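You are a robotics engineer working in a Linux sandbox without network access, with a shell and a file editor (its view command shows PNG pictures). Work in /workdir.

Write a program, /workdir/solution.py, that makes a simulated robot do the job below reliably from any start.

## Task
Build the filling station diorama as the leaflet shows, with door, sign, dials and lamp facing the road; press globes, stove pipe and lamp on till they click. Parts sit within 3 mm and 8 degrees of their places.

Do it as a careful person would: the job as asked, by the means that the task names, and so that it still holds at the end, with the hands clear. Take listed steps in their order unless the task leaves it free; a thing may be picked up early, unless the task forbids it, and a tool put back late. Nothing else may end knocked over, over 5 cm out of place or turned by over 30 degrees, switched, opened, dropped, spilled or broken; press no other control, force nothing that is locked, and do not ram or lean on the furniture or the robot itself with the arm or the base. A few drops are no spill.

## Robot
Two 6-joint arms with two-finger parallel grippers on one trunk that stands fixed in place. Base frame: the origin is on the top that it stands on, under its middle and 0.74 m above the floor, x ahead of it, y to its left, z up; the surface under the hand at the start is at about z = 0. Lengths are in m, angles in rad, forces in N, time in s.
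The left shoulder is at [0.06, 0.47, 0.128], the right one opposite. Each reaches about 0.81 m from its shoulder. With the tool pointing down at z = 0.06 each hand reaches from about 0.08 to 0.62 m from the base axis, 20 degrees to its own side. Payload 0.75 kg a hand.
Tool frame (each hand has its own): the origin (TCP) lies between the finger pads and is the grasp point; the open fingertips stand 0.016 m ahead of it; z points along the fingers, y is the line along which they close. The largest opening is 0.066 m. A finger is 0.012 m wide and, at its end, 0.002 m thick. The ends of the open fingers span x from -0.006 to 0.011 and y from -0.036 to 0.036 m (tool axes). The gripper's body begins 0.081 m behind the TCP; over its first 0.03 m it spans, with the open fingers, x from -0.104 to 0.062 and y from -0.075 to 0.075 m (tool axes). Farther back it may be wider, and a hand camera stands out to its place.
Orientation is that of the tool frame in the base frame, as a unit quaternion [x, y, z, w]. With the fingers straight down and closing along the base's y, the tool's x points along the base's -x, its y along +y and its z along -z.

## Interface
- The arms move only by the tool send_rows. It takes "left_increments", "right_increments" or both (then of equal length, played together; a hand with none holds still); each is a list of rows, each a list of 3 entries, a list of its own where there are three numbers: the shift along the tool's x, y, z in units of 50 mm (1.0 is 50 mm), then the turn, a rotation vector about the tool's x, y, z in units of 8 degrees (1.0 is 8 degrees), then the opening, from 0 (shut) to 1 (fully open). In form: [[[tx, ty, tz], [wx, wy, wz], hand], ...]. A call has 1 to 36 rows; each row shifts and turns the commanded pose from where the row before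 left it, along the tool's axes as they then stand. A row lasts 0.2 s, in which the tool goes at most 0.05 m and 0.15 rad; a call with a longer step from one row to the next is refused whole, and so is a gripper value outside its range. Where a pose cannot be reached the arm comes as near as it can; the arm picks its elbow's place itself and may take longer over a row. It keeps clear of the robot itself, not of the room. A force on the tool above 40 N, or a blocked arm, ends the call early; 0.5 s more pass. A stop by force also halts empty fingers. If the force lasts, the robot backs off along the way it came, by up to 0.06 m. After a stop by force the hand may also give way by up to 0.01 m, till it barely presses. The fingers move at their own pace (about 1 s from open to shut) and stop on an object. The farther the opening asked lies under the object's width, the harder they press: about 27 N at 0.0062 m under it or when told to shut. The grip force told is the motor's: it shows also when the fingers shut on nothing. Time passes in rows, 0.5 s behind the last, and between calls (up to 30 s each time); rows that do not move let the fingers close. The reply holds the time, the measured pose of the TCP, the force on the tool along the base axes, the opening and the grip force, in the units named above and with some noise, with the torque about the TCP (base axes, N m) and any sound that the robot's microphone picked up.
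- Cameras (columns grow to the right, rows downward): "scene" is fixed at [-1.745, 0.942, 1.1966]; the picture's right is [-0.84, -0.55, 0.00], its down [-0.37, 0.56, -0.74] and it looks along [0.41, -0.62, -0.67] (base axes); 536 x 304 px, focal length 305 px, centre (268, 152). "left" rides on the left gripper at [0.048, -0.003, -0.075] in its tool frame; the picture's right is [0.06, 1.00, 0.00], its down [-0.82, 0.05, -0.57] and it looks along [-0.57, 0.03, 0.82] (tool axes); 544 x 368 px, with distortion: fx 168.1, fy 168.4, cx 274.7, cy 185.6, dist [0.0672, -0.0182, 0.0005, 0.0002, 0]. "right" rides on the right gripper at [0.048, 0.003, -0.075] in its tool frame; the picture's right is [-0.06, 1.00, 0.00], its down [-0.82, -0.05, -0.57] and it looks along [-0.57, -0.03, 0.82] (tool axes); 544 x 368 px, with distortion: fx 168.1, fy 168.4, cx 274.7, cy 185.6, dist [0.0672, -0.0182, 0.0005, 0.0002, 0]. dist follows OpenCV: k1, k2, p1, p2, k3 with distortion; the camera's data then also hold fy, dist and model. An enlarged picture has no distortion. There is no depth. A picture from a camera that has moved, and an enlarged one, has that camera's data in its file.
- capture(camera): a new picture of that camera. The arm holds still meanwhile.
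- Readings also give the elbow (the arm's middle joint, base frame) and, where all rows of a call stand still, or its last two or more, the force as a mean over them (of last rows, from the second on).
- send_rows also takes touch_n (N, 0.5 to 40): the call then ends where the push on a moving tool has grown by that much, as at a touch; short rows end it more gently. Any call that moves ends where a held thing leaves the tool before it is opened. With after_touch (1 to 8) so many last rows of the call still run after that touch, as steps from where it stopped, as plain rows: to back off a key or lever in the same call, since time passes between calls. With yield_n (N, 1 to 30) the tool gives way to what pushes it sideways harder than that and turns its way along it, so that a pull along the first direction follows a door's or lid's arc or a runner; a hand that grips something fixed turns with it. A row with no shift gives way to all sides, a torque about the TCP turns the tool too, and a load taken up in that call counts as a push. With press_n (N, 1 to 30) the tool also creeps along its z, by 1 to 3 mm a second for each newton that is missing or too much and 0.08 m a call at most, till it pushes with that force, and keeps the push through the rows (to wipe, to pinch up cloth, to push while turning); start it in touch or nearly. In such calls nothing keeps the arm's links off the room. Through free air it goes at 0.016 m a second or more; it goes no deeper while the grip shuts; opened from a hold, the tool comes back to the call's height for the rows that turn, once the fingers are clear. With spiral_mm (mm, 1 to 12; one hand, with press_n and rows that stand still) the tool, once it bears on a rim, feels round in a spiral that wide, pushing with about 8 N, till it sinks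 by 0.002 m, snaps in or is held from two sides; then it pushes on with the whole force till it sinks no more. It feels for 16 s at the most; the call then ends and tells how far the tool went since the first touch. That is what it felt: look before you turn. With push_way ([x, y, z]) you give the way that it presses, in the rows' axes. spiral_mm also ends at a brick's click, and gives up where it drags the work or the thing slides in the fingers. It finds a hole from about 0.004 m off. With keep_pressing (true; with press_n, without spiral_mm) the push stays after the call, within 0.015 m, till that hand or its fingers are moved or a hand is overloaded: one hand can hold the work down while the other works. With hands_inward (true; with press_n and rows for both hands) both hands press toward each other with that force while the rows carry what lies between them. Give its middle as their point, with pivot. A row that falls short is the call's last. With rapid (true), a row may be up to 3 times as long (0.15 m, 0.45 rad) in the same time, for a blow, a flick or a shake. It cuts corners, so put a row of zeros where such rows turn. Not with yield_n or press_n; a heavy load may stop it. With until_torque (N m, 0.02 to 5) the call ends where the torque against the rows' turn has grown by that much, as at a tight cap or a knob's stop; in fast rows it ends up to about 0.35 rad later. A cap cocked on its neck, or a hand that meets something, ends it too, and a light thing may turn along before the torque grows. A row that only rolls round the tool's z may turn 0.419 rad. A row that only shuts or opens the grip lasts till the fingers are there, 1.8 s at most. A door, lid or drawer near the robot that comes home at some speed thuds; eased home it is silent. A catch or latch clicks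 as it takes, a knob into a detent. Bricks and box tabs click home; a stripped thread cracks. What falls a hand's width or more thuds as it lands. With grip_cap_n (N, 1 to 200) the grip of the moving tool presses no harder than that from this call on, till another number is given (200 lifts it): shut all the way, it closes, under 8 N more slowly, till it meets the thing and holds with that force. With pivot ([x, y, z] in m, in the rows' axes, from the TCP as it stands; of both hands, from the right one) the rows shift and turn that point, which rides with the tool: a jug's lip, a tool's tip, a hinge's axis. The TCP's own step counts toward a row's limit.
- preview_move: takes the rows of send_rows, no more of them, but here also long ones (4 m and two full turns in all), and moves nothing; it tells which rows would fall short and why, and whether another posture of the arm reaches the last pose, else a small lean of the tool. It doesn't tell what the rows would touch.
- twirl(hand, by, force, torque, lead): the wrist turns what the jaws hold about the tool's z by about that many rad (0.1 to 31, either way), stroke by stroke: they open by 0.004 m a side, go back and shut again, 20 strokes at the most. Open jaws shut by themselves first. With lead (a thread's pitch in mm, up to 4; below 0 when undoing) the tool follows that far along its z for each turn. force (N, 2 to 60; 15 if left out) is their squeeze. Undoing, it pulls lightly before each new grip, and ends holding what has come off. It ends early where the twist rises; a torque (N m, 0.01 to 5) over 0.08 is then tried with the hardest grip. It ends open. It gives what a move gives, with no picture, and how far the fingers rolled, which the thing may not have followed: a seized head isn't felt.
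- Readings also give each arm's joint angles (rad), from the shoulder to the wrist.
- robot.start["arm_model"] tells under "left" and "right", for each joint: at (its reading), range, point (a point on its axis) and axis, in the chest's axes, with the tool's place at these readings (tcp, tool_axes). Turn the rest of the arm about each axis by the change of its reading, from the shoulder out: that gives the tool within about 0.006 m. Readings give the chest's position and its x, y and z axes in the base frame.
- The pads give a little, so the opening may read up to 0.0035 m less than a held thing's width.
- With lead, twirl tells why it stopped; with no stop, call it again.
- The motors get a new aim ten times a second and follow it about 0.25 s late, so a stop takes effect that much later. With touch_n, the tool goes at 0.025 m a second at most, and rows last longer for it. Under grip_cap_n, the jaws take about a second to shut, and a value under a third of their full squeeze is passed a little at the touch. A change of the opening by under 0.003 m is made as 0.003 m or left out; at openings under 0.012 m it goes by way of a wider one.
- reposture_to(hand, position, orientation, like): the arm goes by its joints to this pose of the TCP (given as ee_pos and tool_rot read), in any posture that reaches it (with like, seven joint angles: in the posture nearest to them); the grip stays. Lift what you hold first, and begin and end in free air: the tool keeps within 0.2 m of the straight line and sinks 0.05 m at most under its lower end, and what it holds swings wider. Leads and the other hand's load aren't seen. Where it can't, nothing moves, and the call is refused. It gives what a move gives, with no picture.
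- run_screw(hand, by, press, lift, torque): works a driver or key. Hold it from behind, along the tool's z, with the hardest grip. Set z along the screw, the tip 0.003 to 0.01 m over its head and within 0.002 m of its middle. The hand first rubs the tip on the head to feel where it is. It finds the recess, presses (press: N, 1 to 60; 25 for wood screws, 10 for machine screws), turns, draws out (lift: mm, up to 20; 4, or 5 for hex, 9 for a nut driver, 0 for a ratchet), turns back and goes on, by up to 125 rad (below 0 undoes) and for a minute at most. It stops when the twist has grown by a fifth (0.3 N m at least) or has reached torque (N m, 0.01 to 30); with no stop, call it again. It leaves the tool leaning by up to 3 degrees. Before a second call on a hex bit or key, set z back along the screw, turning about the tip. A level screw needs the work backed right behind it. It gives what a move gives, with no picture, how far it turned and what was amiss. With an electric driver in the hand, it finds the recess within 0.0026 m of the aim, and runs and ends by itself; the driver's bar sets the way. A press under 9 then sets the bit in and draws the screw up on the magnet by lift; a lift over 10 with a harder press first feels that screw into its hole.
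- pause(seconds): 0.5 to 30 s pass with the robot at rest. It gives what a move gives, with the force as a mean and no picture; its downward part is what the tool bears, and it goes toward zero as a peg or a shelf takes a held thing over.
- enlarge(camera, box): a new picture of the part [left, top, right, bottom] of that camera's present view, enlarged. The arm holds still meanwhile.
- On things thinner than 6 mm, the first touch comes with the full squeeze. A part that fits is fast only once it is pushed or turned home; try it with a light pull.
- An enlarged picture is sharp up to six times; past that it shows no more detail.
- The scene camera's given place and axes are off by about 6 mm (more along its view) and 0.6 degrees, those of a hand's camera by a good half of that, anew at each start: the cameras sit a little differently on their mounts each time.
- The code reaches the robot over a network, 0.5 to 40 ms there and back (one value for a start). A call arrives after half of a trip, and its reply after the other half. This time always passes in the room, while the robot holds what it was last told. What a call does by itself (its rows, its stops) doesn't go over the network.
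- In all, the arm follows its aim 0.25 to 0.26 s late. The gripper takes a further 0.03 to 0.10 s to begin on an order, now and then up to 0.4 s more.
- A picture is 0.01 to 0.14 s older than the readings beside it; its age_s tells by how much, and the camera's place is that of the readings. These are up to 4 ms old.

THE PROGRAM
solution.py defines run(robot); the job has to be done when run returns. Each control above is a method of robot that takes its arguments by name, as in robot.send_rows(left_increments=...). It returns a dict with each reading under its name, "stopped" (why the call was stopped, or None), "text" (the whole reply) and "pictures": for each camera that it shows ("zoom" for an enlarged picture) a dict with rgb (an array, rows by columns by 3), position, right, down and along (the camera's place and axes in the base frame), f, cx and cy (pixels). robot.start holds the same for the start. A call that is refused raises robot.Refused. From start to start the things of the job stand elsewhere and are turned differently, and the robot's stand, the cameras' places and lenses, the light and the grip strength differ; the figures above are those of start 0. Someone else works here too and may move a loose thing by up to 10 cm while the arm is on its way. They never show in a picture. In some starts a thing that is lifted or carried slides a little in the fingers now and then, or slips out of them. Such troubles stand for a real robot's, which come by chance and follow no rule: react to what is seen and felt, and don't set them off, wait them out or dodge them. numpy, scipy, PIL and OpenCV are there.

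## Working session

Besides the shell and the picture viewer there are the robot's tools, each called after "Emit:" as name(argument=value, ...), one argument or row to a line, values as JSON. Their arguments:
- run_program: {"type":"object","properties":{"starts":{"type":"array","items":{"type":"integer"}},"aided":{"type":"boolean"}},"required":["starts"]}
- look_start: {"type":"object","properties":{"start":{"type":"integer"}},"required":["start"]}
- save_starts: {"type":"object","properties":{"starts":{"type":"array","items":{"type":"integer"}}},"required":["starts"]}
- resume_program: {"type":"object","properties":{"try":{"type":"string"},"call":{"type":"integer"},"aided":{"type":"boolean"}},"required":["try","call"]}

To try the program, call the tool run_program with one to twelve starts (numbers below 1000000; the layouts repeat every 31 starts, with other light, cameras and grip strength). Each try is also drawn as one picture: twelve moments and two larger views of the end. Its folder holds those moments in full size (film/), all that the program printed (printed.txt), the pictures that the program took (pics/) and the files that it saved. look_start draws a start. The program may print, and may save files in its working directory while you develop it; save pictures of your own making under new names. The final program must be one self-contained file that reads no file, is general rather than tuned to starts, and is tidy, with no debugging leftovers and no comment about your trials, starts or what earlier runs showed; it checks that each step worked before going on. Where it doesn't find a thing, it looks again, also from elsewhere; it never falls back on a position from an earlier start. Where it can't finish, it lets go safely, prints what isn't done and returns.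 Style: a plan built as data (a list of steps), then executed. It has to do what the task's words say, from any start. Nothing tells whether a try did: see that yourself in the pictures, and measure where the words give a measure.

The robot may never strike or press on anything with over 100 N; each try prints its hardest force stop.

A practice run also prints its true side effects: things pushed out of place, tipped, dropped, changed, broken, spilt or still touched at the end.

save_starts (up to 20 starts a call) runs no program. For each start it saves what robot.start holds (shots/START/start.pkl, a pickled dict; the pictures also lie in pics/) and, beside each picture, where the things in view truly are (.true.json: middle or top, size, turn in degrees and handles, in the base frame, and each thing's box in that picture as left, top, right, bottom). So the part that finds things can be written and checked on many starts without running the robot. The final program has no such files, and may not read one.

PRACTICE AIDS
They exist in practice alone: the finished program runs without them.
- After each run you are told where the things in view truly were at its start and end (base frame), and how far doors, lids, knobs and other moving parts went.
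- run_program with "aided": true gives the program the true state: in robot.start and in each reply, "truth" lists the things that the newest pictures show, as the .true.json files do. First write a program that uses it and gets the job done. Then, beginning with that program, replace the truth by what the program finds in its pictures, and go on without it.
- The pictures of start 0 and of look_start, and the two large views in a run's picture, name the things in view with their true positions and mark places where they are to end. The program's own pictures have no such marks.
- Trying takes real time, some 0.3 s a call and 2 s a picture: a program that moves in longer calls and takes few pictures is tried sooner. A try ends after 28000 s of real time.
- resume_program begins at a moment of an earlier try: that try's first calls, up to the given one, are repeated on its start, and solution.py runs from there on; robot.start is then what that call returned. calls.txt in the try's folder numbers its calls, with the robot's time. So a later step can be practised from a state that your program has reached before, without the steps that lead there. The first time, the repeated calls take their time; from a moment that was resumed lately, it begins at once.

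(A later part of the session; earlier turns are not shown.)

```bash
cd /workdir && cat src/35_detect.py
```

```text
# ---------------------------------------------------------------- the lie of the land

class Relief:
    """The height of the given bodies over each square millimetre of the table."""
    CORNER, SHAPE = np.array([-0.15, -0.8]), (1600, 900)
    MARGINS = np.array([0, 1, 2, 3, 5, 7, 9, 12, 16])

    def __init__(self, bodies):
        self.height = np.zeros(self.SHAPE, np.float32)
        tops = [(apply(b.pose, s.points), s.fillet) for b in bodies for s in b.model.firm]
        for points, fillet in sorted(tops, key=lambda top: top[0][:, 2].max() + top[1]):
            corners = (points[:, None, :2] + fillet * np.array([[1, 0], [0, 1], [-1, 0], [0, -1]])).reshape(-1, 2)
            hull = cv2.convexHull(np.int32((corners - self.CORNER) / MM * 16))
            cv2.fillConvexPoly(self.height, hull, float(points[:, 2].max() + fillet), shift=4)

    def cells(self, points):
        x, y = (np.clip(((points[..., k] - self.CORNER[k]) / MM + 0.5).astype(int), 0, self.SHAPE[1 - k] - 1)
                for k in (0, 1))
        return y, x

    def under(self, points):
        return self.height[self.cells(points)]

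    @cached_property
    def swollen(self):
        """The relief grown sideways by each of the margins, and upward by half as much."""
        grown, layers = self.height, []
        for margin in range(self.MARGINS[-1] + 1):
            if margin in self.MARGINS:
                layers.append(grown + np.float32(margin * MM / 2))
            grown = cv2.dilate(grown, cv2.getStructuringElement((cv2.MORPH_CROSS, cv2.MORPH_RECT)[margin % 2], (3, 3)))
        return np.stack(layers, -1)

    def room(self, points):
        """The margin that each point keeps from the relief; below zero if it lies inside."""
        clear = np.sum(points[..., 2:] > self.swollen[self.cells(points)], -1)
        return np.r_[-1, self.MARGINS][clear] * MM


@lru_cache(None)
def skin(model, count=200):
    """Points spread evenly over a model's surface, with their normals and paints, and its area."""
    rng = np.random.default_rng(0)
    body, hits, shadow = Body(model, np.eye(4)), [], []
    for way in unit(np.array([w for w in product((-1.0, 0.0, 1.0), repeat=3) if any(w)])):
        across = np.linalg.svd(way[None])[2][1:]
        eye = model.middle + 2.0 * way
        rays = unit(rng.uniform(-1, 1, (1500, 2)) @ across * model.radius - 2.0 * way)
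        dist, paint, normal, owner = cast([body], eye, rays)
        hits.append(np.c_[eye + dist[:, None] * rays, normal, paint][owner == 0])
        shadow.append(np.mean(owner == 0) * 4 * model.radius ** 2)
    hits = rng.permutation(np.concatenate(hits))[:12 * count]
    chosen, far = [0], np.full(len(hits), np.inf)
    while len(chosen) < count:
        far = np.minimum(far, np.sum((hits[:, :3] - hits[chosen[-1], :3]) ** 2, 1))
        chosen.append(int(far.argmax()))
    hits = hits[chosen]
    return hits[:, :3], hits[:, 3:6], hits[:, 6].astype(int), 4 * np.mean(shadow)


def settle(model, pose, ground):
    """The pose in which a part comes to rest on the ground, tipping from the given one."""
    points = np.concatenate([model.points, skin(model)[0]])
    pad = np.r_[model.pad, np.zeros(len(points) - len(model.pad))]
    centre = skin(model)[0].mean(0)
    for span in (4, 4, 4, 4, 1.5, 0.5):
        tilts = np.array([(a, b, 0) for a, b in product(np.linspace(-span, span, 5) * DEG, repeat=2)])
        rots = Rotation.from_rotvec(tilts).as_matrix() @ pose[:3, :3]
        middle = apply(pose, centre)
        world = (points - centre) @ rots.transpose(0, 2, 1) + middle
        lift = (ground.under(world) + pad - world[..., 2]).max(1)
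        best = np.argmin(lift + 0.3 * MM * np.linalg.norm(tilts, axis=1))
        pose = frame(rots[best], middle + lift[best] * Z - rots[best] @ centre)
    return pose


# ---------------------------------------------------------------- finding loose parts

class Clues:
    """What a view says for and against something standing in front of the known bodies."""
    STEP = 2

    def __init__(self, view, known):
        self.view = view
        u, v = np.meshgrid(*(np.arange(0, n, self.STEP, dtype=float) for n in view.size))
        self.pixels = np.stack([u, v], -1)
        coarse = self.pixels[::2, ::2]
        dist, paint, _, _ = cast(known + view.hand, view.eye, view.rays(coarse.reshape(-1, 2) + 1))
        dist, paint = (np.kron(x.reshape(coarse.shape[:2]), np.ones((2, 2), int))[:len(u), :u.shape[1]]
                       for x in (dist, paint))
        self.dist = cv2.erode(dist, np.ones((3, 3)))
        self.plain = cv2.morphologyEx(np.float32(paint), cv2.MORPH_GRADIENT, np.ones((3, 3))) == 0
        self.tones = tone(view.colours(self.pixels))
        fits = [likeness(self.tones, np.roll(paint, by, axis)) for by, axis in product((-1, 1), (0, 1))]
        self.usual = np.maximum(np.max(fits, 0), np.where(self.plain, 0.25, 0.5))
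        self.maps = {}

    def look_up(self, points):
        pixels, _ = self.view.project(points)
        u, v = (np.clip((pixels[..., k] / self.STEP + 0.5).astype(int), 0, self.dist.shape[1 - k] - 1) for k in (0, 1))
        open_to_view = np.linalg.norm(points - self.view.eye, axis=-1) < self.dist[v, u] + 8 * MM
        return v, u, self.view.inside(pixels) & open_to_view

    def worth(self, points):
        """How much the view counts for things at these points, by how large they show."""
        return np.minimum(self.view.f * MM / np.linalg.norm(points - self.view.eye, axis=-1), 1.2) ** 2

    def evidence(self, model):
        """For each of a model's paints, how much better than the known bodies it explains each pixel."""
        if model not in self.maps:
            self.maps[model] = np.stack([likeness(self.tones, k) - self.usual for k in np.unique(skin(model)[2])], -1)
        return self.maps[model]

    def colour(self, model, poses, count=200):
        """For each pose the share of the part's picture that is better explained by it, less the rest."""
        points, normals, paints, _ = skin(model)
        points, normals, which = points[:count], normals[:count], np.unique(paints, return_inverse=True)[1][:count]
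        world = apply(poses, points)
        facing = np.maximum(np.sum((normals @ poses[:, :3, :3].swapaxes(1, 2)) * unit(self.view.eye - world), -1), 0)
        v, u, seen = self.look_up(world)
        return 4 * np.mean(facing * seen * self.evidence(model)[v, u, which], 1)

    @cached_property
    def slope(self):
        light = cv2.GaussianBlur(tone(self.view.soft)[..., 0], (0, 0), 0.8)
        return np.stack(np.gradient(light)[::-1], -1)

    @cached_property
    def busy(self):
        """How much edge there is round each pixel that the known bodies don't account for."""
        steep = np.sum(self.slope[::self.STEP, ::self.STEP] ** 2, -1)
        return cv2.GaussianBlur(self.plain * steep / (steep + 0.015 ** 2), (0, 0), self.view.f / 70)

    def ring(self, centres, radius):
        """How clearly the outline of a ball shows at each of the centres."""
        sight = unit(centres - self.view.eye)
        first = unit(np.cross(sight, self.view.pose[:3, 0]))
        angle = np.arange(16)[:, None] * np.pi / 8
        points = centres[:, None] + radius * (np.cos(angle) * first[:, None] + np.sin(angle) * np.cross(sight, first)[:, None])
        pixels, _ = self.view.project(points)
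        outward = unit(pixels - pixels.mean(1, keepdims=True))
        u, v = (np.clip((pixels[..., k] + 0.5).astype(int), 0, self.view.size[k] - 1) for k in (0, 1))
        radial = np.sum(self.slope[v, u] * outward, -1) ** 2
        total = np.sum(self.slope[v, u] ** 2, -1)
        value = (1.6 * radial - 0.8 * total) / (total + 0.012 ** 2) - 0.1
        return np.mean(value * self.look_up(points)[2], 1)


def by_colour(model, poses, clues, count=200):
    middles = apply(poses, model.middle)
    values = np.zeros(len(poses))
    for c in clues:
        shows = c.view.inside(c.view.project(middles)[0], -15)
        values[shows] += c.worth(middles[shows]) * c.colour(model, poses[shows], count)
    return values


def lowest(kind):
    """How far a part's middle lies above the ground in each way that it may rest."""
    return -np.array([((kind.model.points - kind.model.middle) @ r[2] - kind.model.pad).min() for r in kind.rests])


def resting(kind, rests, places, ground):
    """Poses of a part lying in the numbered ways with its middle over places (x, y, turn)."""
    rots = Rotation.from_euler("z", places[:, 2:]).as_matrix() @ kind.rests[rests]
    spots = (skin(kind.model)[0][:12] - kind.model.middle) @ rots[:, :2].swapaxes(1, 2) + places[:, None, :2]
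    return frame(rots, np.c_[places[:, :2], ground.under(spots).mean(1) + lowest(kind)[rests]] - rots @ kind.model.middle)


def peaks(values, places, apart, count):
    """The numbers of the best few places that lie apart from one another."""
    values, chosen = values.copy(), []
    while len(chosen) < count and values.max(initial=-np.inf) > -np.inf:
        chosen.append(int(values.argmax()))
        values[np.linalg.norm(places - places[chosen[-1]], axis=1) < apart] = -np.inf
    return chosen


def attitudes(kind, poses):
    """Numbers that are alike for poses in which a part looks alike."""
    across = poses[:, :3, 0]
    by_turns = [0 * across, across, np.c_[across ** 2, 1.4 * across * np.roll(across, 1, axis=1)]]
    return np.c_[poses[:, :3, 2], by_turns[kind.turns]]


def lattice(area, step):
    x, y = np.meshgrid(*(np.arange(low, high, step) for low, high in zip(*area)))
    return np.c_[x.ravel(), y.ravel()]


def guess_balls(kind, clues, area, ground, vacant, count):
    """Likely poses of a globe: where a ball's outline shows, with its neck any way round."""
    def centres(places):
        return np.c_[places, ground.under(places) + BALL_RADIUS]

    coarse = centres(lattice(area, 4.5 * MM))
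    coarse = coarse[np.all([vacant(coarse + 5 * MM * way) for way in (X, Y, -X, -Y)], 0)]
    busy = 0
    for c in clues:
        v, u, seen = c.look_up(coarse)
        busy = np.maximum(busy, c.busy[v, u] * seen * np.minimum(2 * c.worth(coarse), 1))
    places = (coarse[np.argsort(-busy)[:1500], None, :2] + lattice([[-1.5, -1.5], [2, 2]], 1.5) * MM).reshape(-1, 2)
    balls = centres(places)
    values = sum(c.worth(balls) * c.ring(balls, BALL_RADIUS) for c in clues)
    good = np.argsort(-values)[:600]
    values = values[good] + 0.5 * by_colour(kind.model, frame(pos=balls[good] - BALL_HEIGHT * Z), clues, 60)
    rots = [kind.rests[0], kind.rests[2]] + [spin(Z * a) @ kind.rests[1] for a in np.arange(10) * np.pi / 5]
    return [[frame(rot, balls[good[k]] - rot @ (BALL_HEIGHT * Z)) for rot in rots]
            for k in peaks(values, places[good], 15 * MM, count)]


def proposals(kind, clues, area, ground, rng, count=6000):
    """Ways and places to lie in that put some point of a part behind a pixel of its colour."""
    points, _, paints, _ = skin(kind.model)
    which = np.unique(paints, return_inverse=True)[1]
    pool = []
    for c in clues:
        strength = cv2.erode(c.evidence(kind.model), np.ones((2, 2))).reshape(*c.dist.shape, -1) * np.bincount(which) / len(which)
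        v, u, paint = np.nonzero(strength > 0.02)
        rays = c.view.rays(c.pixels[v, u])
        spots = c.view.eye + rays * ((c.view.eye[2] - 0.025) / np.maximum(-rays[:, 2], 1e-3))[:, None]
        near = np.all((spots[:, :2] > area[0] - 0.06) & (spots[:, :2] < area[1] + 0.06), 1)
        near &= c.dist[v, u] > 0.8 * np.linalg.norm(spots - c.view.eye, axis=1)
        pool.append(np.c_[np.tile(c.view.eye, (len(u), 1)), rays, paint, strength[v, u, paint]][near])
    pool = np.concatenate(pool)
    if not len(pool):
        return np.zeros(0, int), np.zeros((0, 3))
    pool = pool[rng.choice(len(pool), count, p=pool[:, 7] / pool[:, 7].sum())]
    eyes, rays, paint = pool[:, :3], pool[:, 3:6], pool[:, 6].astype(int)
    first = np.searchsorted(np.sort(which), paint)
    anchors = points[np.argsort(which)[first + rng.integers(np.bincount(which)[paint])]] - kind.model.middle
    rests, turns = rng.integers(len(kind.rests), size=count), rng.uniform(-np.pi, np.pi, (count, 1))
    anchors = (Rotation.from_euler("z", turns).as_matrix() @ kind.rests[rests] @ anchors[..., None])[..., 0]
    floor = 0.0
    for _ in range(2):
        height = floor + lowest(kind)[rests] + anchors[:, 2]
        middles = eyes + rays * ((height - eyes[:, 2]) / rays[:, 2])[:, None] - anchors
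        floor = ground.under(middles)
    inside = np.all((middles[:, :2] > area[0]) & (middles[:, :2] < area[1]), 1)
    return rests[inside], np.c_[middles[:, :2], turns][inside]


def guess(kind, clues, known, area, ground, count):
    """Likely poses of a part by its colours, in groups that share a place."""
    taken = Relief(known)

    def vacant(points):
        return taken.under(points) < ground.under(points) + 2 * MM

    if kind.ball:
        return guess_balls(kind, clues, area, ground, vacant, count)
    rng, model, groups = np.random.default_rng(0), kind.model, []
    all_rests, all_places = proposals(kind, clues, area, ground, rng)
    all_rests, all_places = all_rests[vacant(all_places)], all_places[vacant(all_places)]
    if not len(all_rests):
        return groups
    all_values = by_colour(model, resting(kind, all_rests, all_places, ground), clues, 40)
    for k in peaks(all_values, all_places[:, :2], model.radius, count):
        near = np.linalg.norm(all_places[:, :2] - all_places[k, :2], axis=1) < model.radius
        rests, places, values = all_rests[near], all_places[near], all_values[near]
        poses = resting(kind, rests, places, ground)
        for jitter, points in ((1.2, 50), (0.8, 70), (0.45, 100), (0.25, 200)):
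            keep = peaks(values, attitudes(kind, poses), 0.6, 12)
            rests, places = np.repeat(rests[keep], 300 // len(keep)), np.repeat(places[keep], 300 // len(keep), 0)
            noise = rng.normal(size=places.shape) * jitter * [4 * MM, 4 * MM, 6 * MM / model.radius]
            noise[::300 // len(keep)] = 0
            places = places + noise
            poses = resting(kind, rests, places, ground)
            values = by_colour(model, poses, clues, points)
        keep = peaks(values, attitudes(kind, poses), 0.6, 6)
        groups.append([poses[j] for j in keep if values[j] >= values[keep[0]] - 0.35 * abs(values[keep[0]])])
    return groups


@dataclass
class Find:
    pose: np.ndarray
    edges: float
    colour: float
    shape: float = 0.0

    @property
    def merit(self):
        return self.edges + min(0.5 * self.colour, self.edges)


def examine(kind, pose, clues, known, ground):
    """Fits a part that rests on the ground to one view, beginning at the given pose."""
    model = kind.model
    for shifts, turns in ((3 * MM, 8.0), (1.5 * MM, 3.0)):
        body = Body(model, settle(model, pose, ground))
        found = fit([clues.view], [body], known, body.middle, spread([shifts, shifts, 0.8 * MM], [2, 2, turns]), spacing=5.0)
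        pose = found.move @ body.pose
        if found.support < 0.15:
            break
    points = apply(pose, skin(model)[0])
    shown = clues.worth(points[0]) * clues.look_up(points)[2].mean()
    colour = by_colour(model, pose[None], [clues])[0] / max(shown, 0.3)
    return Find(pose, found.support * min(1.0, found.count / 25), colour, found.shape)


def best_clues(model, pose, clues, count):
    points = apply(pose, skin(model)[0])
    worth = np.array([c.worth(points[0]) * c.look_up(points)[2].mean() ** 2 for c in clues])
    return [clues[k] for k in np.argsort(-worth)[:count] if worth[k] > 0.3 * worth.max()]


def search(kind, clues, known, ground, area, count):
    """The best fit at each of the few most likely places in an area, best first."""
    finds = []
    for poses in guess(kind, clues, known, area, ground, count):
        near = best_clues(kind.model, poses[0], clues, 3)
        if near:
            firsts = sorted((examine(kind, pose, near[0], known, ground) for pose in poses), key=lambda f: -f.merit)
            rows = [[first] + [examine(kind, first.pose, c, known, ground) for c in near[1:]] for first in firsts[:3]]
            finds.append(max((Find(row[0].pose, *np.mean([(f.edges, f.colour) for f in row], 0)) for row in rows),
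                             key=lambda f: f.merit))
    free = [f for f in finds if np.mean(clearance(known, apply(f.pose, skin(kind.model)[0])) < -2.5 * MM) < 0.08]
    return sorted(free, key=lambda f: -f.merit)


# ---------------------------------------------------------------- telling look-alike sides apart

def by_mark(kind, pose, view):
    """How much the end of a part that a view shows, with its ring or without, speaks for that pose."""
    sight = apply(inv(pose), view.eye) - kind.model.middle
    if abs(unit(sight)[2]) < 0.5 or view.f * MM / norm(sight) < 2:
        return 0.0
    face, angle = pose @ shift(z=kind.model.high[2] * (sight[2] > 0)), np.arange(36) * np.pi / 18
    circle = np.c_[np.cos(angle), np.sin(angle), 0 * angle]
    centres = np.insert(lattice([[-1, -1], [1.1, 1.1]], 0.2) * MM, 2, 0, axis=1)

    def ridge(size):
        rings = (size + np.array([-0.5, 0, 0.5]) * MM)[:, None, None] * circle
        light = np.log(view.colours(view.project(apply(face, centres[:, None, None] + rings))[0]).sum(-1) + 20)
        bend = light[:, 0] - 2 * light[:, 1] + light[:, 2]
        return np.abs(bend.reshape(len(centres), 12, 3).mean(2)).mean(1).max()

    contrast = ridge(kind.mark) / (ridge(1.5 * kind.mark) + 0.005)
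    return -np.sign(sight[2]) * np.interp(contrast, [1.1, 1.4, 2.0], [-0.5, 0, 2.0])


def by_print(kind, pose, view, screens):
    """How much the face of a part that a view shows, printed or plain, speaks for that pose."""
    sight = apply(inv(pose), view.eye) - kind.model.middle
    x, z = np.meshgrid(*(np.arange(low, high, 0.5) * MM for low, high in kind.printed))
    points = apply(pose, np.c_[x.ravel(), np.full(x.size, np.sign(sight[1]) * kind.model.high[1]), z.ravel()])
    pixels, reach = view.project(points)[0], np.linalg.norm(points - view.eye, axis=1)
    free = view.inside(pixels) & (cast(screens + view.hand, view.eye, unit(points - view.eye))[0] > reach - 2 * MM)
    free = cv2.erode(np.uint8(free).reshape(x.shape), np.ones((13, 13))) > 0
    squareness = abs(unit(sight)[1])
    if free.mean() < 0.4 or squareness < 0.17:
        return 0.0
    tones = tone(view.colours(pixels)).reshape(*x.shape, 3)
    pattern = np.linalg.norm(cv2.GaussianBlur(tones, (0, 0), 1.5) - cv2.GaussianBlur(tones, (0, 0), 6), axis=2)
    weight = free.mean() * np.interp(view.f * MM / norm(sight) * np.sqrt(squareness), [0.45, 0.95], [0, 1])
    return -np.sign(sight[1]) * weight * np.clip(np.log(np.median(pattern[free]) / 0.027 + 0.01), -1, 1.2)


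def by_sides(kind, pose, view, screens):
    """How much a view speaks for a part's pose and against the reversed one."""
    return by_mark(kind, pose, view) if kind.mark else by_print(kind, pose, view, screens) if kind.printed else 0.0
```

```bash
cd /workdir && python lg.py 023_34 697 712 | cut -c1-200; cat t20.out | tail -5; python rv2.py 3 1.0 1 023_34:618,657,666,673,676,694; sed -n '/def lamp_model/,/^$/p' src/20_models.py
```

```text
bear 697 t1118 [0 0 0] read [3 2.7 -2.9] moved [0 -0.1 0.2 0.1 0 -0.1] {'stops so far': '1, the hardest at 52 N'}
grip 698 t1119 15.0 -> 15.0 F 0.1 moved [0.1 -0.1 0 0.2 0.1 0.1]
check 701 t1121 None offset [-0.1 0 0.1 0.2 -0.2 -0.1] sd
STEP 701 t1121 cpu 372 red pump's globe
plan 701 t1121 red pump's globe left 7.7 tilt 36 az -9 cam lo > tilt 43 az -31 cam up final [0 0 17] w20 d12
grip 703 t1130 66.0 -> 65.8 F 0.1 moved [1 0.2 -1.5 0 0.4 0.4]
confirm 705 t1136 red pump's globe 0.54/0.55/0.90 0.52/0.54/0.89 moved [-1.8 2.8 1.5 -4.6 0.6 1.4]
confirm 707 t1138 red pump's globe 0.52/0.54/0.89 0.52/0.42/0.79 0.53/0.54/0.89 0.53/0.43/0.78 moved [-0.2 -0.5 -0.4 4.6 -1.3 -0.3]
10 right l11.9|lamp r23.5 r3.6
11 count l21.5 l5.5|right l11.9
12 count l20.5 l4.6|yello l12.2
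13 count l34.1 l20.1 l4.3|stove r11.3|lamp r24.3 r3.5|red p l14.5
14 lamp r39.5 r22.7 r3.4
def lamp_model():
    foot, stem, pole, z0, z1, z2 = 7.91§, 6.43§, 3.01§, 14.63§, 42.21§, 92.06§
    reach, top, z3, z4 = -20.08§, 103.95§, 97.12§, 90.06§
    arm = [(0, 0, z2), (0, 0, 99.75§), (0, -4.62§, top), (0, -17.94§, 103.99§), (0, reach, 101.86§), (0, reach, z3)]
    return Model([lathe([(foot, 0), (foot, 10.12§), (stem, z0)], "green", crease=60),
                  lathe([(stem, z0), (stem, 38.18§), (pole, z1)], "green", crease=60),
                  lathe([(pole, z1), (pole, z2)], "green", sides=16),
                  lathe([(8.97§, z4), (9.08§, 90.87§), (2.82§, z3)], "green", (0, reach, 0)),
                  lathe([(1.38§, 86.32§), (3.33§, 87.13§), (4.16§, z4)], "white", (0, reach, 0), 12),
                  decal("-z", 0, disc(0, 0, 3.68§), "black")]
                 + [rod(a, b, 1.89§, "green") for a, b in zip(arm, arm[1:])])
```

View /workdir/v/a.png

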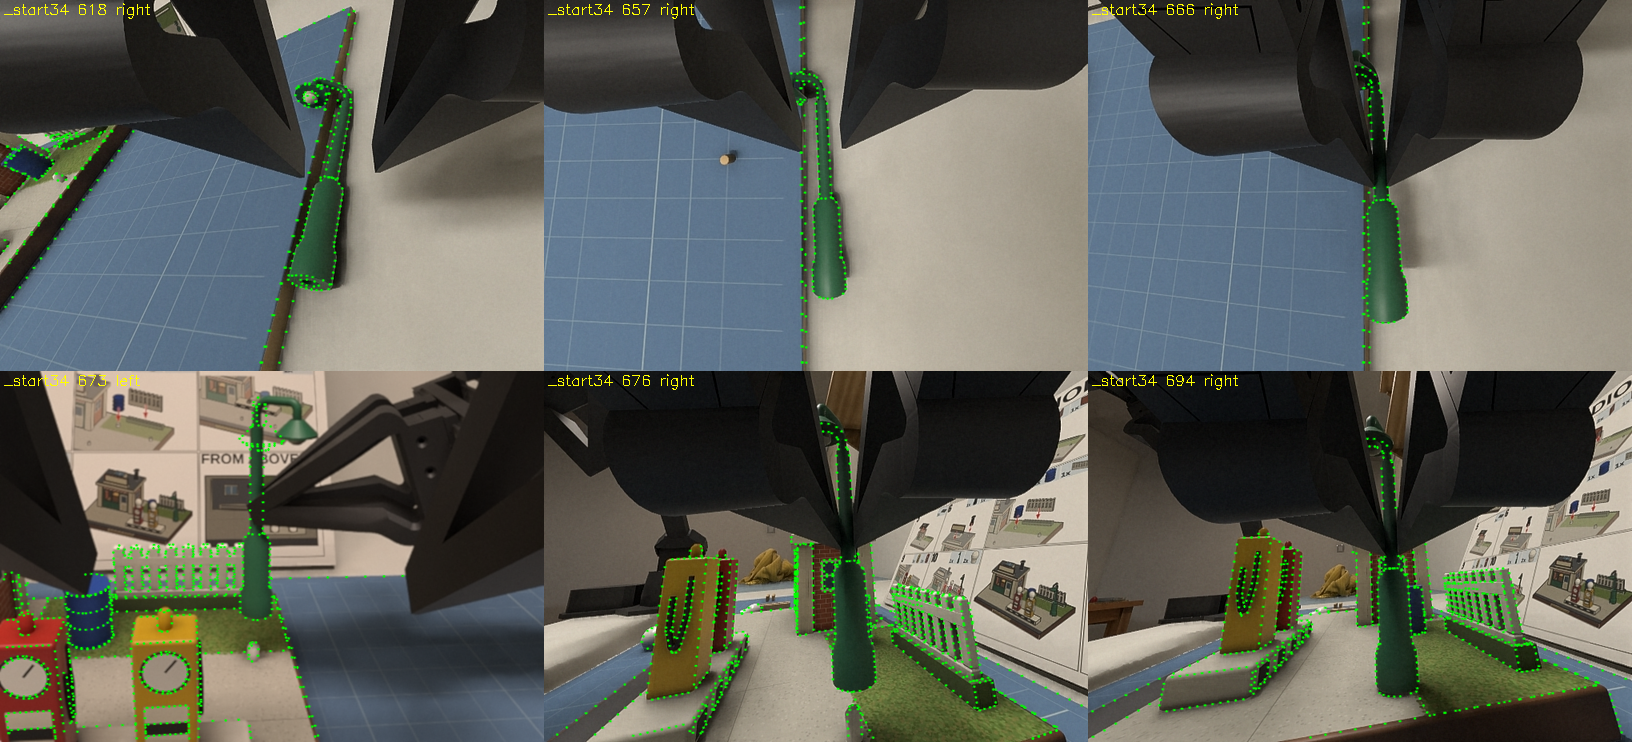

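```bash
cd /workdir && pkill -f t20.py; cat src/30_vision.py; python lg.py 023_34 618 625 v | cut -c1-220; cat rp.py
```

```text
# ---------------------------------------------------------------- pictures and edge fitting

class View:
    """One picture as a pinhole camera sees it; `pose` is the camera's place in the room."""

    def __init__(self, picture):
        rgb = picture["rgb"]
        self.size = np.array(rgb.shape[1::-1])
        self.f = float(picture["f"])
        self.centre = np.array([picture["cx"], picture["cy"]]) - 0.5
        if "dist" in picture:
            given = np.array([[self.f, 0, self.centre[0]], [0, picture["fy"], self.centre[1]], [0, 0, 1]])
            self.f *= 1.065
            plain = np.array([[self.f, 0, self.centre[0]], [0, self.f, self.centre[1]], [0, 0, 1]])
            maps = cv2.initUndistortRectifyMap(given, np.array(picture["dist"], float), None, plain,
                                               tuple(int(n) for n in self.size), cv2.CV_32FC1)
            rgb = cv2.remap(rgb, *maps, cv2.INTER_CUBIC, borderMode=cv2.BORDER_REPLICATE)
        self.rgb = rgb
        self.soft = cv2.GaussianBlur(rgb.astype(np.float32), (0, 0), 0.7)
        self.margin = 3
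        axes = np.stack([picture[k] for k in ("right", "down", "along")], 1)
        self.pose = frame(Rotation.from_matrix(axes).as_matrix(), picture["position"])
        self.gain = np.ones(3, np.float32)
        self.arm, self.hand, self.oriented = None, [], False

    @property
    def eye(self):
        return self.pose[:3, 3]

    def project(self, points):
        local = (points - self.eye) @ self.pose[:3, :3]
        depth = np.maximum(local[..., 2:], 1e-4)
        return self.centre + self.f * local[..., :2] / depth, depth[..., 0]

    def rays(self, pixels):
        return unit(np.c_[(pixels - self.centre) / self.f, np.ones(len(pixels))]) @ self.pose[:3, :3].T

    def inside(self, pixels, margin=0):
        edge = self.margin + margin
        return np.all((pixels > edge) & (pixels < self.size - 1 - edge), -1)

    def colours(self, pixels):
        grid = np.asarray(pixels, np.float32).reshape(len(pixels), -1, 2)
        got = [cv2.remap(self.soft, grid[k:k + 30000], None, cv2.INTER_LINEAR, borderMode=cv2.BORDER_REPLICATE)
               for k in range(0, len(grid), 30000)]
        return np.minimum(np.concatenate(got).reshape(*pixels.shape[:-1], 3) * self.gain, 255 * self.gain.min())

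    def grid(self, step):
        u, v = np.meshgrid(*(np.arange(self.margin, n - self.margin, step, dtype=float) for n in self.size))
        return np.c_[u.ravel(), v.ravel()]

    def balance(self, bodies):
        """Sets exposure and white balance by the large level surfaces in view."""
        pixels = self.grid(14)
        _, paint, normal, _ = cast(bodies + self.hand, self.eye, self.rays(pixels))
        colours = self.soft[pixels[:, 1].astype(int), pixels[:, 0].astype(int)]
        use = np.isin(paint, GROUND_PAINTS) & (normal[:, 2] > 0.9) & (colours.max(1) < 250)
        if use.sum() > 15:
            ratio = np.log(PAINT_RGB[paint[use]] / (colours[use] + 1))
            level = ratio.mean(1, keepdims=True)
            self.gain = np.exp(np.percentile(level, 40) + np.median(ratio - level, 0)).astype(np.float32)


@dataclass
class Outline:
    """Points on a body's visible edges, with the picture's normal and the paint on either side."""
    points: np.ndarray
    normals: np.ndarray
    paints: np.ndarray
    weights: np.ndarray
    edge: np.ndarray
    part: np.ndarray


def outline(view, body, others, spacing):
    model, rot = body.model, body.pose[:3, :3]
    to_camera = inv(view.pose) @ body.pose
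    sight = apply(inv(body.pose), view.eye) - model.edges[:, 0]
    facing = np.einsum("eij,ej->ei", model.edges[:, 2:], sight) > model.fillet[:, None]
    rim = facing[:, 0] ^ facing[:, 1]
    grazing = model.flat & (np.sum(model.edges[:, 2] * unit(sight), 1) < 0.17)
    edge = np.flatnonzero(rim | (facing[:, 0] & model.sharp & ~grazing))
    a, b = apply(to_camera, model.edges[edge, 0]), apply(to_camera, model.edges[edge, 1])
    low, high = -view.centre / view.f, (view.size - view.centre) / view.f
    walls = np.array([[1, 0, -low[0]], [-1, 0, high[0]], [0, 1, -low[1]], [0, -1, high[1]], [0, 0, 1]])
    at_a, at_b = (p @ walls.T - [0, 0, 0, 0, 0.02] for p in (a, b))
    cut = at_a / (at_a - at_b + 1e-15)
    t0, t1 = np.where(at_a < 0, cut, 0).max(1), np.where(at_b < 0, cut, 1).min(1)
    keep = (t1 > t0) & ~np.any((at_a < 0) & (at_b < 0), 1)
    edge, t0, t1, a, b = edge[keep], t0[keep], t1[keep], a[keep], b[keep]
    a, b = a + t0[:, None] * (b - a), a + t1[:, None] * (b - a)
    along = view.f * (b[:, :2] / b[:, 2:] - a[:, :2] / a[:, 2:])
    length = np.linalg.norm(along, axis=1)
    count = np.floor(np.minimum(length / spacing, 3 * np.sqrt(length / spacing)) + (edge * 0.618) % 1).astype(int)
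    k = np.repeat(np.arange(len(edge)), count)
    s = (np.arange(len(k)) - np.repeat(np.cumsum(count) - count, count) + 0.5) / count[k]
    s = s * a[k, 2] / (s * a[k, 2] + (1 - s) * b[k, 2])
    part, edge = t0[k] + s * (t1 - t0)[k], edge[k]
    first, last, side, other = np.moveaxis(model.edges[edge], 1, 0)
    outward = unit(np.cross(last - first, sight[edge]))
    outward *= np.sign(np.sum(outward * (side + other), 1, keepdims=True))
    outward = np.where(rim[edge, None], outward, unit(side + other))
    points = first + part[:, None] * (last - first) + model.fillet[edge, None] * outward
    normals = unit(along[k, ::-1] * [1, -1])
    world = apply(body.pose, points)
    pixels, depth = view.project(world)
    aside = (1.8 + 0.12 * model.fillet[edge] * view.f / depth)[:, None] * normals
    probes = np.concatenate([pixels - aside, pixels + aside, pixels])
    dist, paint, normal, owner = (x.reshape(3, len(k), *x.shape[1:])
                                  for x in cast([body] + others + view.hand, view.eye, view.rays(probes)))
    reach = np.linalg.norm(world - view.eye, axis=1)
    hidden = (dist[2] < reach - 0.5 * MM - 2 * model.fillet[edge]) | np.any(owner[:2] > len(others), 0)
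    alike = paint[0] == paint[1]
    seam = alike & (np.sum(normal[0] * normal[1], 1) > 0.85) & (np.abs(dist[0] - dist[1]) < 4 * MM)
    keep = ~hidden & ~seam & np.any(owner[:2] == 0, 0) & view.inside(pixels)
    weights = np.where(alike, 0.4, 1.0) * np.where(rim[edge] | model.flat[edge], 1.0, 0.6)
    weights *= PAINT_TRUST[paint[:2]].min(0)
    keep &= weights > 0
    return Outline(points[keep], normals[keep], paint[:2].T[keep], weights[keep], edge[keep], part[keep])


def probe(view, pixels, line, reach):
    """Looks along each normal for edges between the expected paints: their offsets, merits and bare strengths."""
    steps = np.arange(-reach - 5, reach + 6)
    tangents = line.normals[:, ::-1] * [1, -1]
    spots = pixels[:, None] + steps[:, None] * line.normals[:, None]
    colours = sum(view.colours(spots + d * tangents[:, None]) for d in (-1.3, 0.0, 1.3)) / 3
    tones = tone(colours)
    root = np.power(colours + 6, 0.8)
    slope = np.linalg.norm(root[:, 2:] - root[:, :-2], axis=2)
    left, mid, right = slope[:, 3:-5], slope[:, 4:-4], slope[:, 5:-3]
    offsets = steps[5:-5] + np.clip(0.5 * (left - right) / np.minimum(left + right - 2 * mid, -1e-6), -0.5, 0.5)
    near = (tones[:, 2:-8] + tones[:, 3:-7]) / 2, (tones[:, 7:-3] + tones[:, 8:-2]) / 2
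    far = tones[:, :-10], tones[:, 10:]
    paints = line.paints.T[..., None]
    dimmer = np.min([np.where(paints[k] < 0, 9, PAINT_TONE[paints[k], 0] - near[k][..., 0]) for k in (0, 1)], 0)
    shadow = np.clip(dimmer - 0.3, 0, 0.7)[..., None] * np.float32(X)
    suits = [np.maximum(likeness(near[k] + shadow, paints[k]), 0.6 * likeness(far[k] + shadow, paints[k])) for k in (0, 1)]
    contrast = (near[1] - near[0]) ** 2 @ np.float32([3, 1, 1])
    peak = (mid >= left) & (mid > right) & view.inside(spots[:, 5:-5])
    strength = peak * mid ** 2 / (mid ** 2 + 2.2 ** 2) * contrast / (contrast + 0.07 ** 2)
    merit = strength * (0.12 + 0.88 * suits[0]) * (0.12 + 0.88 * suits[1])
    best = np.argsort(-merit, axis=1)[:, :4]
    return [np.take_along_axis(x, best, 1) for x in (offsets, merit, strength)]


def leverage(view, body, line, pivot):
    """An outline's pixels, how far they shift for a step of the body about a point, and their noise."""
    world = apply(body.pose, line.points)
    pixels, depth = view.project(world)
    pull = np.c_[line.normals * view.f, -np.sum(line.normals * (pixels - view.centre), 1)]
    pull = (pull / depth[:, None]) @ view.pose[:3, :3].T
    return pixels, np.c_[pull, np.cross(world - pivot, pull)], np.hypot(0.6, 0.12 * MM * view.f / depth)


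@dataclass
class Fit:
    move: np.ndarray
    cov: np.ndarray
    support: float = 0.0
    shape: float = 0.0
    count: int = 0


def fit(views, bodies, others, about, cov, origin=np.eye(4), spacing=7.0, loosest=25.0):
    """Finds the rigid motion of `bodies` that lays their edges on those in the views.

    The motion is expected near `origin`, with covariance `cov` about the point `about`.
    `others` only hide things and give the background. `support` tells how much of the outline
    was found in the end between the right colours, `shape` how much between any."""
    prior, move, doubt = np.linalg.inv(cov), np.eye(4), cov
    for stage in range(5):
        moved = [Body(b.model, move @ b.pose) for b in bodies]
        pivot = apply(move, about)
        rows = []
        for view, body in product(views, moved):
            line = outline(view, body, [b for b in moved if b is not body] + others, spacing)
            if not len(line.points):
                continue
            pixels, jac, floor = leverage(view, body, line, pivot)
            loose = np.minimum(np.sqrt(np.sum((jac @ doubt) * jac, 1)), loosest)
            reach = int(np.percentile(loose, 85) * 2.5 + 4)
            rows.append((jac, *probe(view, pixels, line, reach), line.weights, floor, loose))
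        if not rows:
            return Fit(move, cov)
        jac, offsets, merit, strength, weights, floor, loose = (np.concatenate(x) for x in zip(*rows))
        away = gap(move, origin, apply(origin, about))
        step = np.zeros(6)
        if stage == 0:
            step, loose = vote(jac, offsets, merit, weights, floor, away, cov)
        for share in (1.0, 0.7, 0.5, 0.3, 0.15, 0.0) if stage < 3 else (0.3, 0.0, 0.0):
            sigma = np.hypot(floor, share * loose)[:, None]
            miss = offsets - (jac @ step)[:, None]
            belief = merit * np.exp(-0.5 * (miss / (1.4 * sigma)) ** 2)
            belief /= belief.sum(1, keepdims=True) + 0.12
            trust = belief.sum(1) * weights / (4 * sigma[:, 0] ** 2)
            aim = np.sum(belief * offsets, 1) / (belief.sum(1) + 1e-9)
            posterior = np.linalg.inv(prior + (jac.T * trust) @ jac)
            step = posterior @ (jac.T @ (trust * aim) - prior @ away)
        move = nudge(step, pivot) @ move
        doubt = 9 * posterior + 0.1 * np.outer(step, step)
        if stage and np.percentile(np.abs(jac @ step) / floor, 90) < 0.4:
            break
    support, shape = (np.max(x * np.exp(-0.5 * (miss / (2 * sigma)) ** 2), 1) @ weights / weights.sum() for x in (merit, strength))
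    return Fit(move, posterior, support, shape, len(weights))


def vote(jac, offsets, merit, weights, floor, away, cov):
    """Random search for the step that most edge points agree on, and how loosely it is known."""
    rng = np.random.default_rng(0)
    some = rng.permutation(len(jac))[:260]
    root, prior = np.linalg.cholesky(cov), np.linalg.inv(cov)
    loose = np.sqrt(np.sum((jac @ cov) * jac, 1))
    steps, scale = np.array([np.zeros(6), -away]), 1.0
    for scale in (1.2, 0.5, 0.22, 0.1):
        tries = np.concatenate([steps, np.repeat(steps, 480 // len(steps), 0)
                                + scale * rng.normal(size=(480 // len(steps) * len(steps), 6)) @ root.T])
        sigma = np.hypot(floor, 0.3 * scale * loose)[some, None]
        miss = (offsets[some] - (tries @ jac[some].T)[..., None]).astype(np.float32)
        agree = np.max(merit[some] / (1 + (miss / sigma) ** 2), 2) @ weights[some] / weights[some].sum()
        agree -= 0.004 * np.sum(((tries + away) @ prior) * (tries + away), 1)
        steps = tries[np.argsort(-agree)[:12]]
    return steps[0], 0.12 * loose

obs 618 r f317 base sup 0.62 sh 0.87 n 153 step [-0.1 0.1 -0.1 0.1 0 0.1]
obs 618 r f317 board sup 0.71 sh 0.88 n 65 step [0.1 0.4 0.3 0 0 0 ]
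search 618 lamp [315 -403 14] up0.0 e0.36 c0.36
obs 618 r f317 lamp sup 0.41 sh 0.81 n 122 step [0 0.1 0 0.1 0 0 ]
confirm 618 t939 lamp 0.60/0.68/0.86 0.42/0.52/0.83 0.57/0.64/0.83 0.39/0.48/0.79 moved [0.3 -0.2 1.2 -0.1 0.7 -0.2]
mv 619 t941 2 off [-2.5 1.8 -1.2 0.2 0.5 -0.1] F [-0.3 -0.8 4.1]
obs 620 r f339 lamp sup 0.46 sh 0.81 n 142 step [0.3 0.6 -0.5 0.7 -0.2 -0.3]
mv 621 t942 1 off [-0.8 1 -1 0.3 0.3 0.2] F [0.4 -0.1 4.2]
mv 622 t943 1 off [-0.4 0 -1.1 0.1 0.3 0.1] F [5.3 -2.4 -4.8]
mv 623 t944 4 off [-0.4 -4.2 5.9 0.2 -0.2 -0.7] F [-10.6 -9.4 29.1]
STOPPED 624 send_rows stopped in row 1 (right hand): the force on the tool passed its limit at 52 N (the readings are from after the stop); the commanded pose is now the 
Setback: the right arm was stopped: stopped in row 1 (right hand): the force on the tool passed its limit at 52 N (the readings are from after the stop); the commanded po
grip 625 t946 21.7 -> 21.3 F 0.1 moved [0 0 -0.1 0 0 0 ]
"replay helpers"
from rv import *
class Replay:
    class Refused(Exception): pass
    def __init__(s,run):
        R=list(records(run)); s.start=R[0][2]; s.calls=[r for r in R if r[1]=='call']; s.n=0
    def __getattr__(s,name):
        if name.startswith('__'): raise AttributeError(name)
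        def call(**kw):
            while s.calls[s.n][2]!=name: s.n+=1
            s.n+=1; return s.calls[s.n-1][4]
        return call
TN={'front':'shop front','back':'brick back wall','side':'brick side wall','sign':'garage sign','fence':'picket fence','roof':'flat roof','island':'pump island','red pump':'red petrol pump','yellow pump':'yellow petrol pump','drum':'oil drum','pipe':'stove pipe','lamp':'street lamp','globe':'pump globe','counter':'shop counter'}
def true_board(st):
    b=[t for t in truth(st%31) if t['name']=='brick back wall'][0]['centre']
    return shift(b[0]-.112,b[1]-.32,.009)@turn(Z,-np.pi/2)
def scanned(run):
    r=Replay(run); room=Room(r); V=dict(start=set_out(room),wide=[],zoom=[],park=[])
    for c in r.calls:
        if c[2]=='send_rows': room.call('send_rows')
        else:
            arm=room.arms[c[3]['camera']]; v=room.view(arm,list(c[4]['pictures'].values())[0]); room.orient(v); v.n=c[0]
            V['park' if c[0]>27 else 'wide' if c[2]=='capture' else 'zoom'].append(v)
    room.robot=None
    return room,V
RUNS=['010_start0']+[f'011_start{k}' for k in (1,2,4,9,14,21,25,30)]
if __name__=='__main__':
    for run in RUNS:
        room,V=scanned(run); pickle.dump((room,V),open(f'v/{run}.pkl','wb'))
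        print(run,(gap(room.base.pose,room.board.pose@shift(y=.01),room.base.middle)[[0,1,5]]*[1000,1000,57.3]).round(1))
```

```bash
cd /workdir && cat rv.py rv2.py; cat t57.py | head -30
```

```text
"rv.py run 'calls' cols scale [nodraw]: pictures of a try with the believed outlines"
from dev import *
def records(run):
    if not os.path.isdir(f'/workdir/runs/{run}'): run=os.path.basename(sorted(glob.glob(f'/workdir/runs/{run}*'))[-1])
    f=open(f'/workdir/runs/{run}/log.pkl','rb')
    while True:
        try: yield pickle.load(f)
        except (EOFError,pickle.UnpicklingError): return
def model_of(name):
    if name=='board': return board_model()
    if name=='base': return base_model()
    return KINDS[name.rstrip(' 12')].model if name.rstrip(' 12') in KINDS else None
def views(run,want=None):
    pics={};out={}
    for r in records(run):
        n=r[0]
        if want is not None and n not in want: continue
        if r[1]=='call' and r[4].get('pictures') and r[2] in('capture','enlarge'): pics[n]=list(r[4]['pictures'].values())[0]
        if r[1]=='view' and r[2] in pics:
            v=View(pics[r[2]]); v.pose=r[4]; v.hand=fingers(r[5],r[6]); v.gain=r[7]; v.things=r[8]; v.n=r[2]; v.side=r[3]; v.tool=r[5]; out[r[2]]=v
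    for n in pics:
        if n not in out: out[n]=View(pics[n]); out[n].things={}; out[n].n=n; out[n].side='?'
    return dict(sorted(out.items()))
if __name__=='__main__':
    want=set(eval(sys.argv[2])); V=views(sys.argv[1],want); sc=float(sys.argv[4]); ims=[]
    for v in V.values():
        B=[Body(model_of(k),p) for k,p in v.things.items() if model_of(k)] if len(sys.argv)<6 else []
        ims.append(draw(v,B,[TABLE],sc,6))
    sheet(ims,[f'{v.n} {v.side}' for v in V.values()],'v/a.png',int(sys.argv[3]),1)
"rv2.py cols scale draw(0/1) run:calls run:calls ...   -> v/a.png"
from rv import *
ims=[];lab=[]
def model_of(name):
    if name=='board': return board_model()
    if name=='base': return base_model()
    return next((KINDS[s.kind].model for s in PLAN if s.name==name),None)
for a in sys.argv[4:]:
    run,calls=a.split(':'); run=run.replace('_','_start') if 'start' not in run else run
    for v in views(run,set(eval('['+calls+']'))).values():
        B=[Body(model_of(k),p) for k,p in v.things.items() if model_of(k)] if sys.argv[3]=='1' else []
        ims.append(draw(v,B,[TABLE],float(sys.argv[2]),6)); lab.append(f'{run[-8:]} {v.n} {v.side}')
sheet(ims,lab,'v/a.png',int(sys.argv[1]),1)
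from lib import *
import pickle,re
out=pickle.load(open('runs/022_start33/probe.pkl','rb')); S=SHOULDER['left']
rows=[]
for az,tilt,lean,roll,z,op,P,t in out:
    m=re.search(r'\(row (\d+): ([^;]*); short by ([\d.]+) m',t)
    if not m: rows.append('%3.0f t%2.0f l%3.0f r%4.0f z%2.0f o%.1f ok %s'%(np.degrees(az),np.degrees(tilt),np.degrees(lean),np.degrees(roll),z*1e3,op,t[:30])); continue
    k=int(m[1])-10; why='body' if 'body' in m[2] else m[2][:25]
    if k<1: rows.append('%3.0f t%2.0f l%3.0f r%4.0f z%2.0f o%.1f early %s'%(np.degrees(az),np.degrees(tilt),np.degrees(lean),np.degrees(roll),z*1e3,op,why)); continue
    T=P[k].copy(); out_dir=np.array([np.cos(az),np.sin(az),0]); T[:3,3]+=float(m[3])*out_dir
    H=apply(T,hull(op*WIDEST)); r=np.linalg.norm((H-S)[:,:2],axis=1); fing=hull(0)[:,2]>-0.046
    i=r[fing].argmin(); j=r[~fing].argmin(); q=joints('left',T)
    rows.append('%3.0f t%2.0f l%3.0f r%4.0f z%2.0f o%.1f R%3.0f %s fing r%3.0f z%3.0f hous r%3.0f z%3.0f q%.2f %.2f'%(np.degrees(az),np.degrees(tilt),np.degrees(lean),np.degrees(roll),z*1e3,op,norm((T[:3,3]-S)[:2])*1e3,why,r[fing][i]*1e3,H[fing][i,2]*1e3,r[~fing][j]*1e3,H[~fing][j,2]*1e3,q[1],q[2]))
print('\n'.join(rows[:54:1])); print('\n'.join(rows[54:60])); print('\n'.join(rows[108:]))
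```

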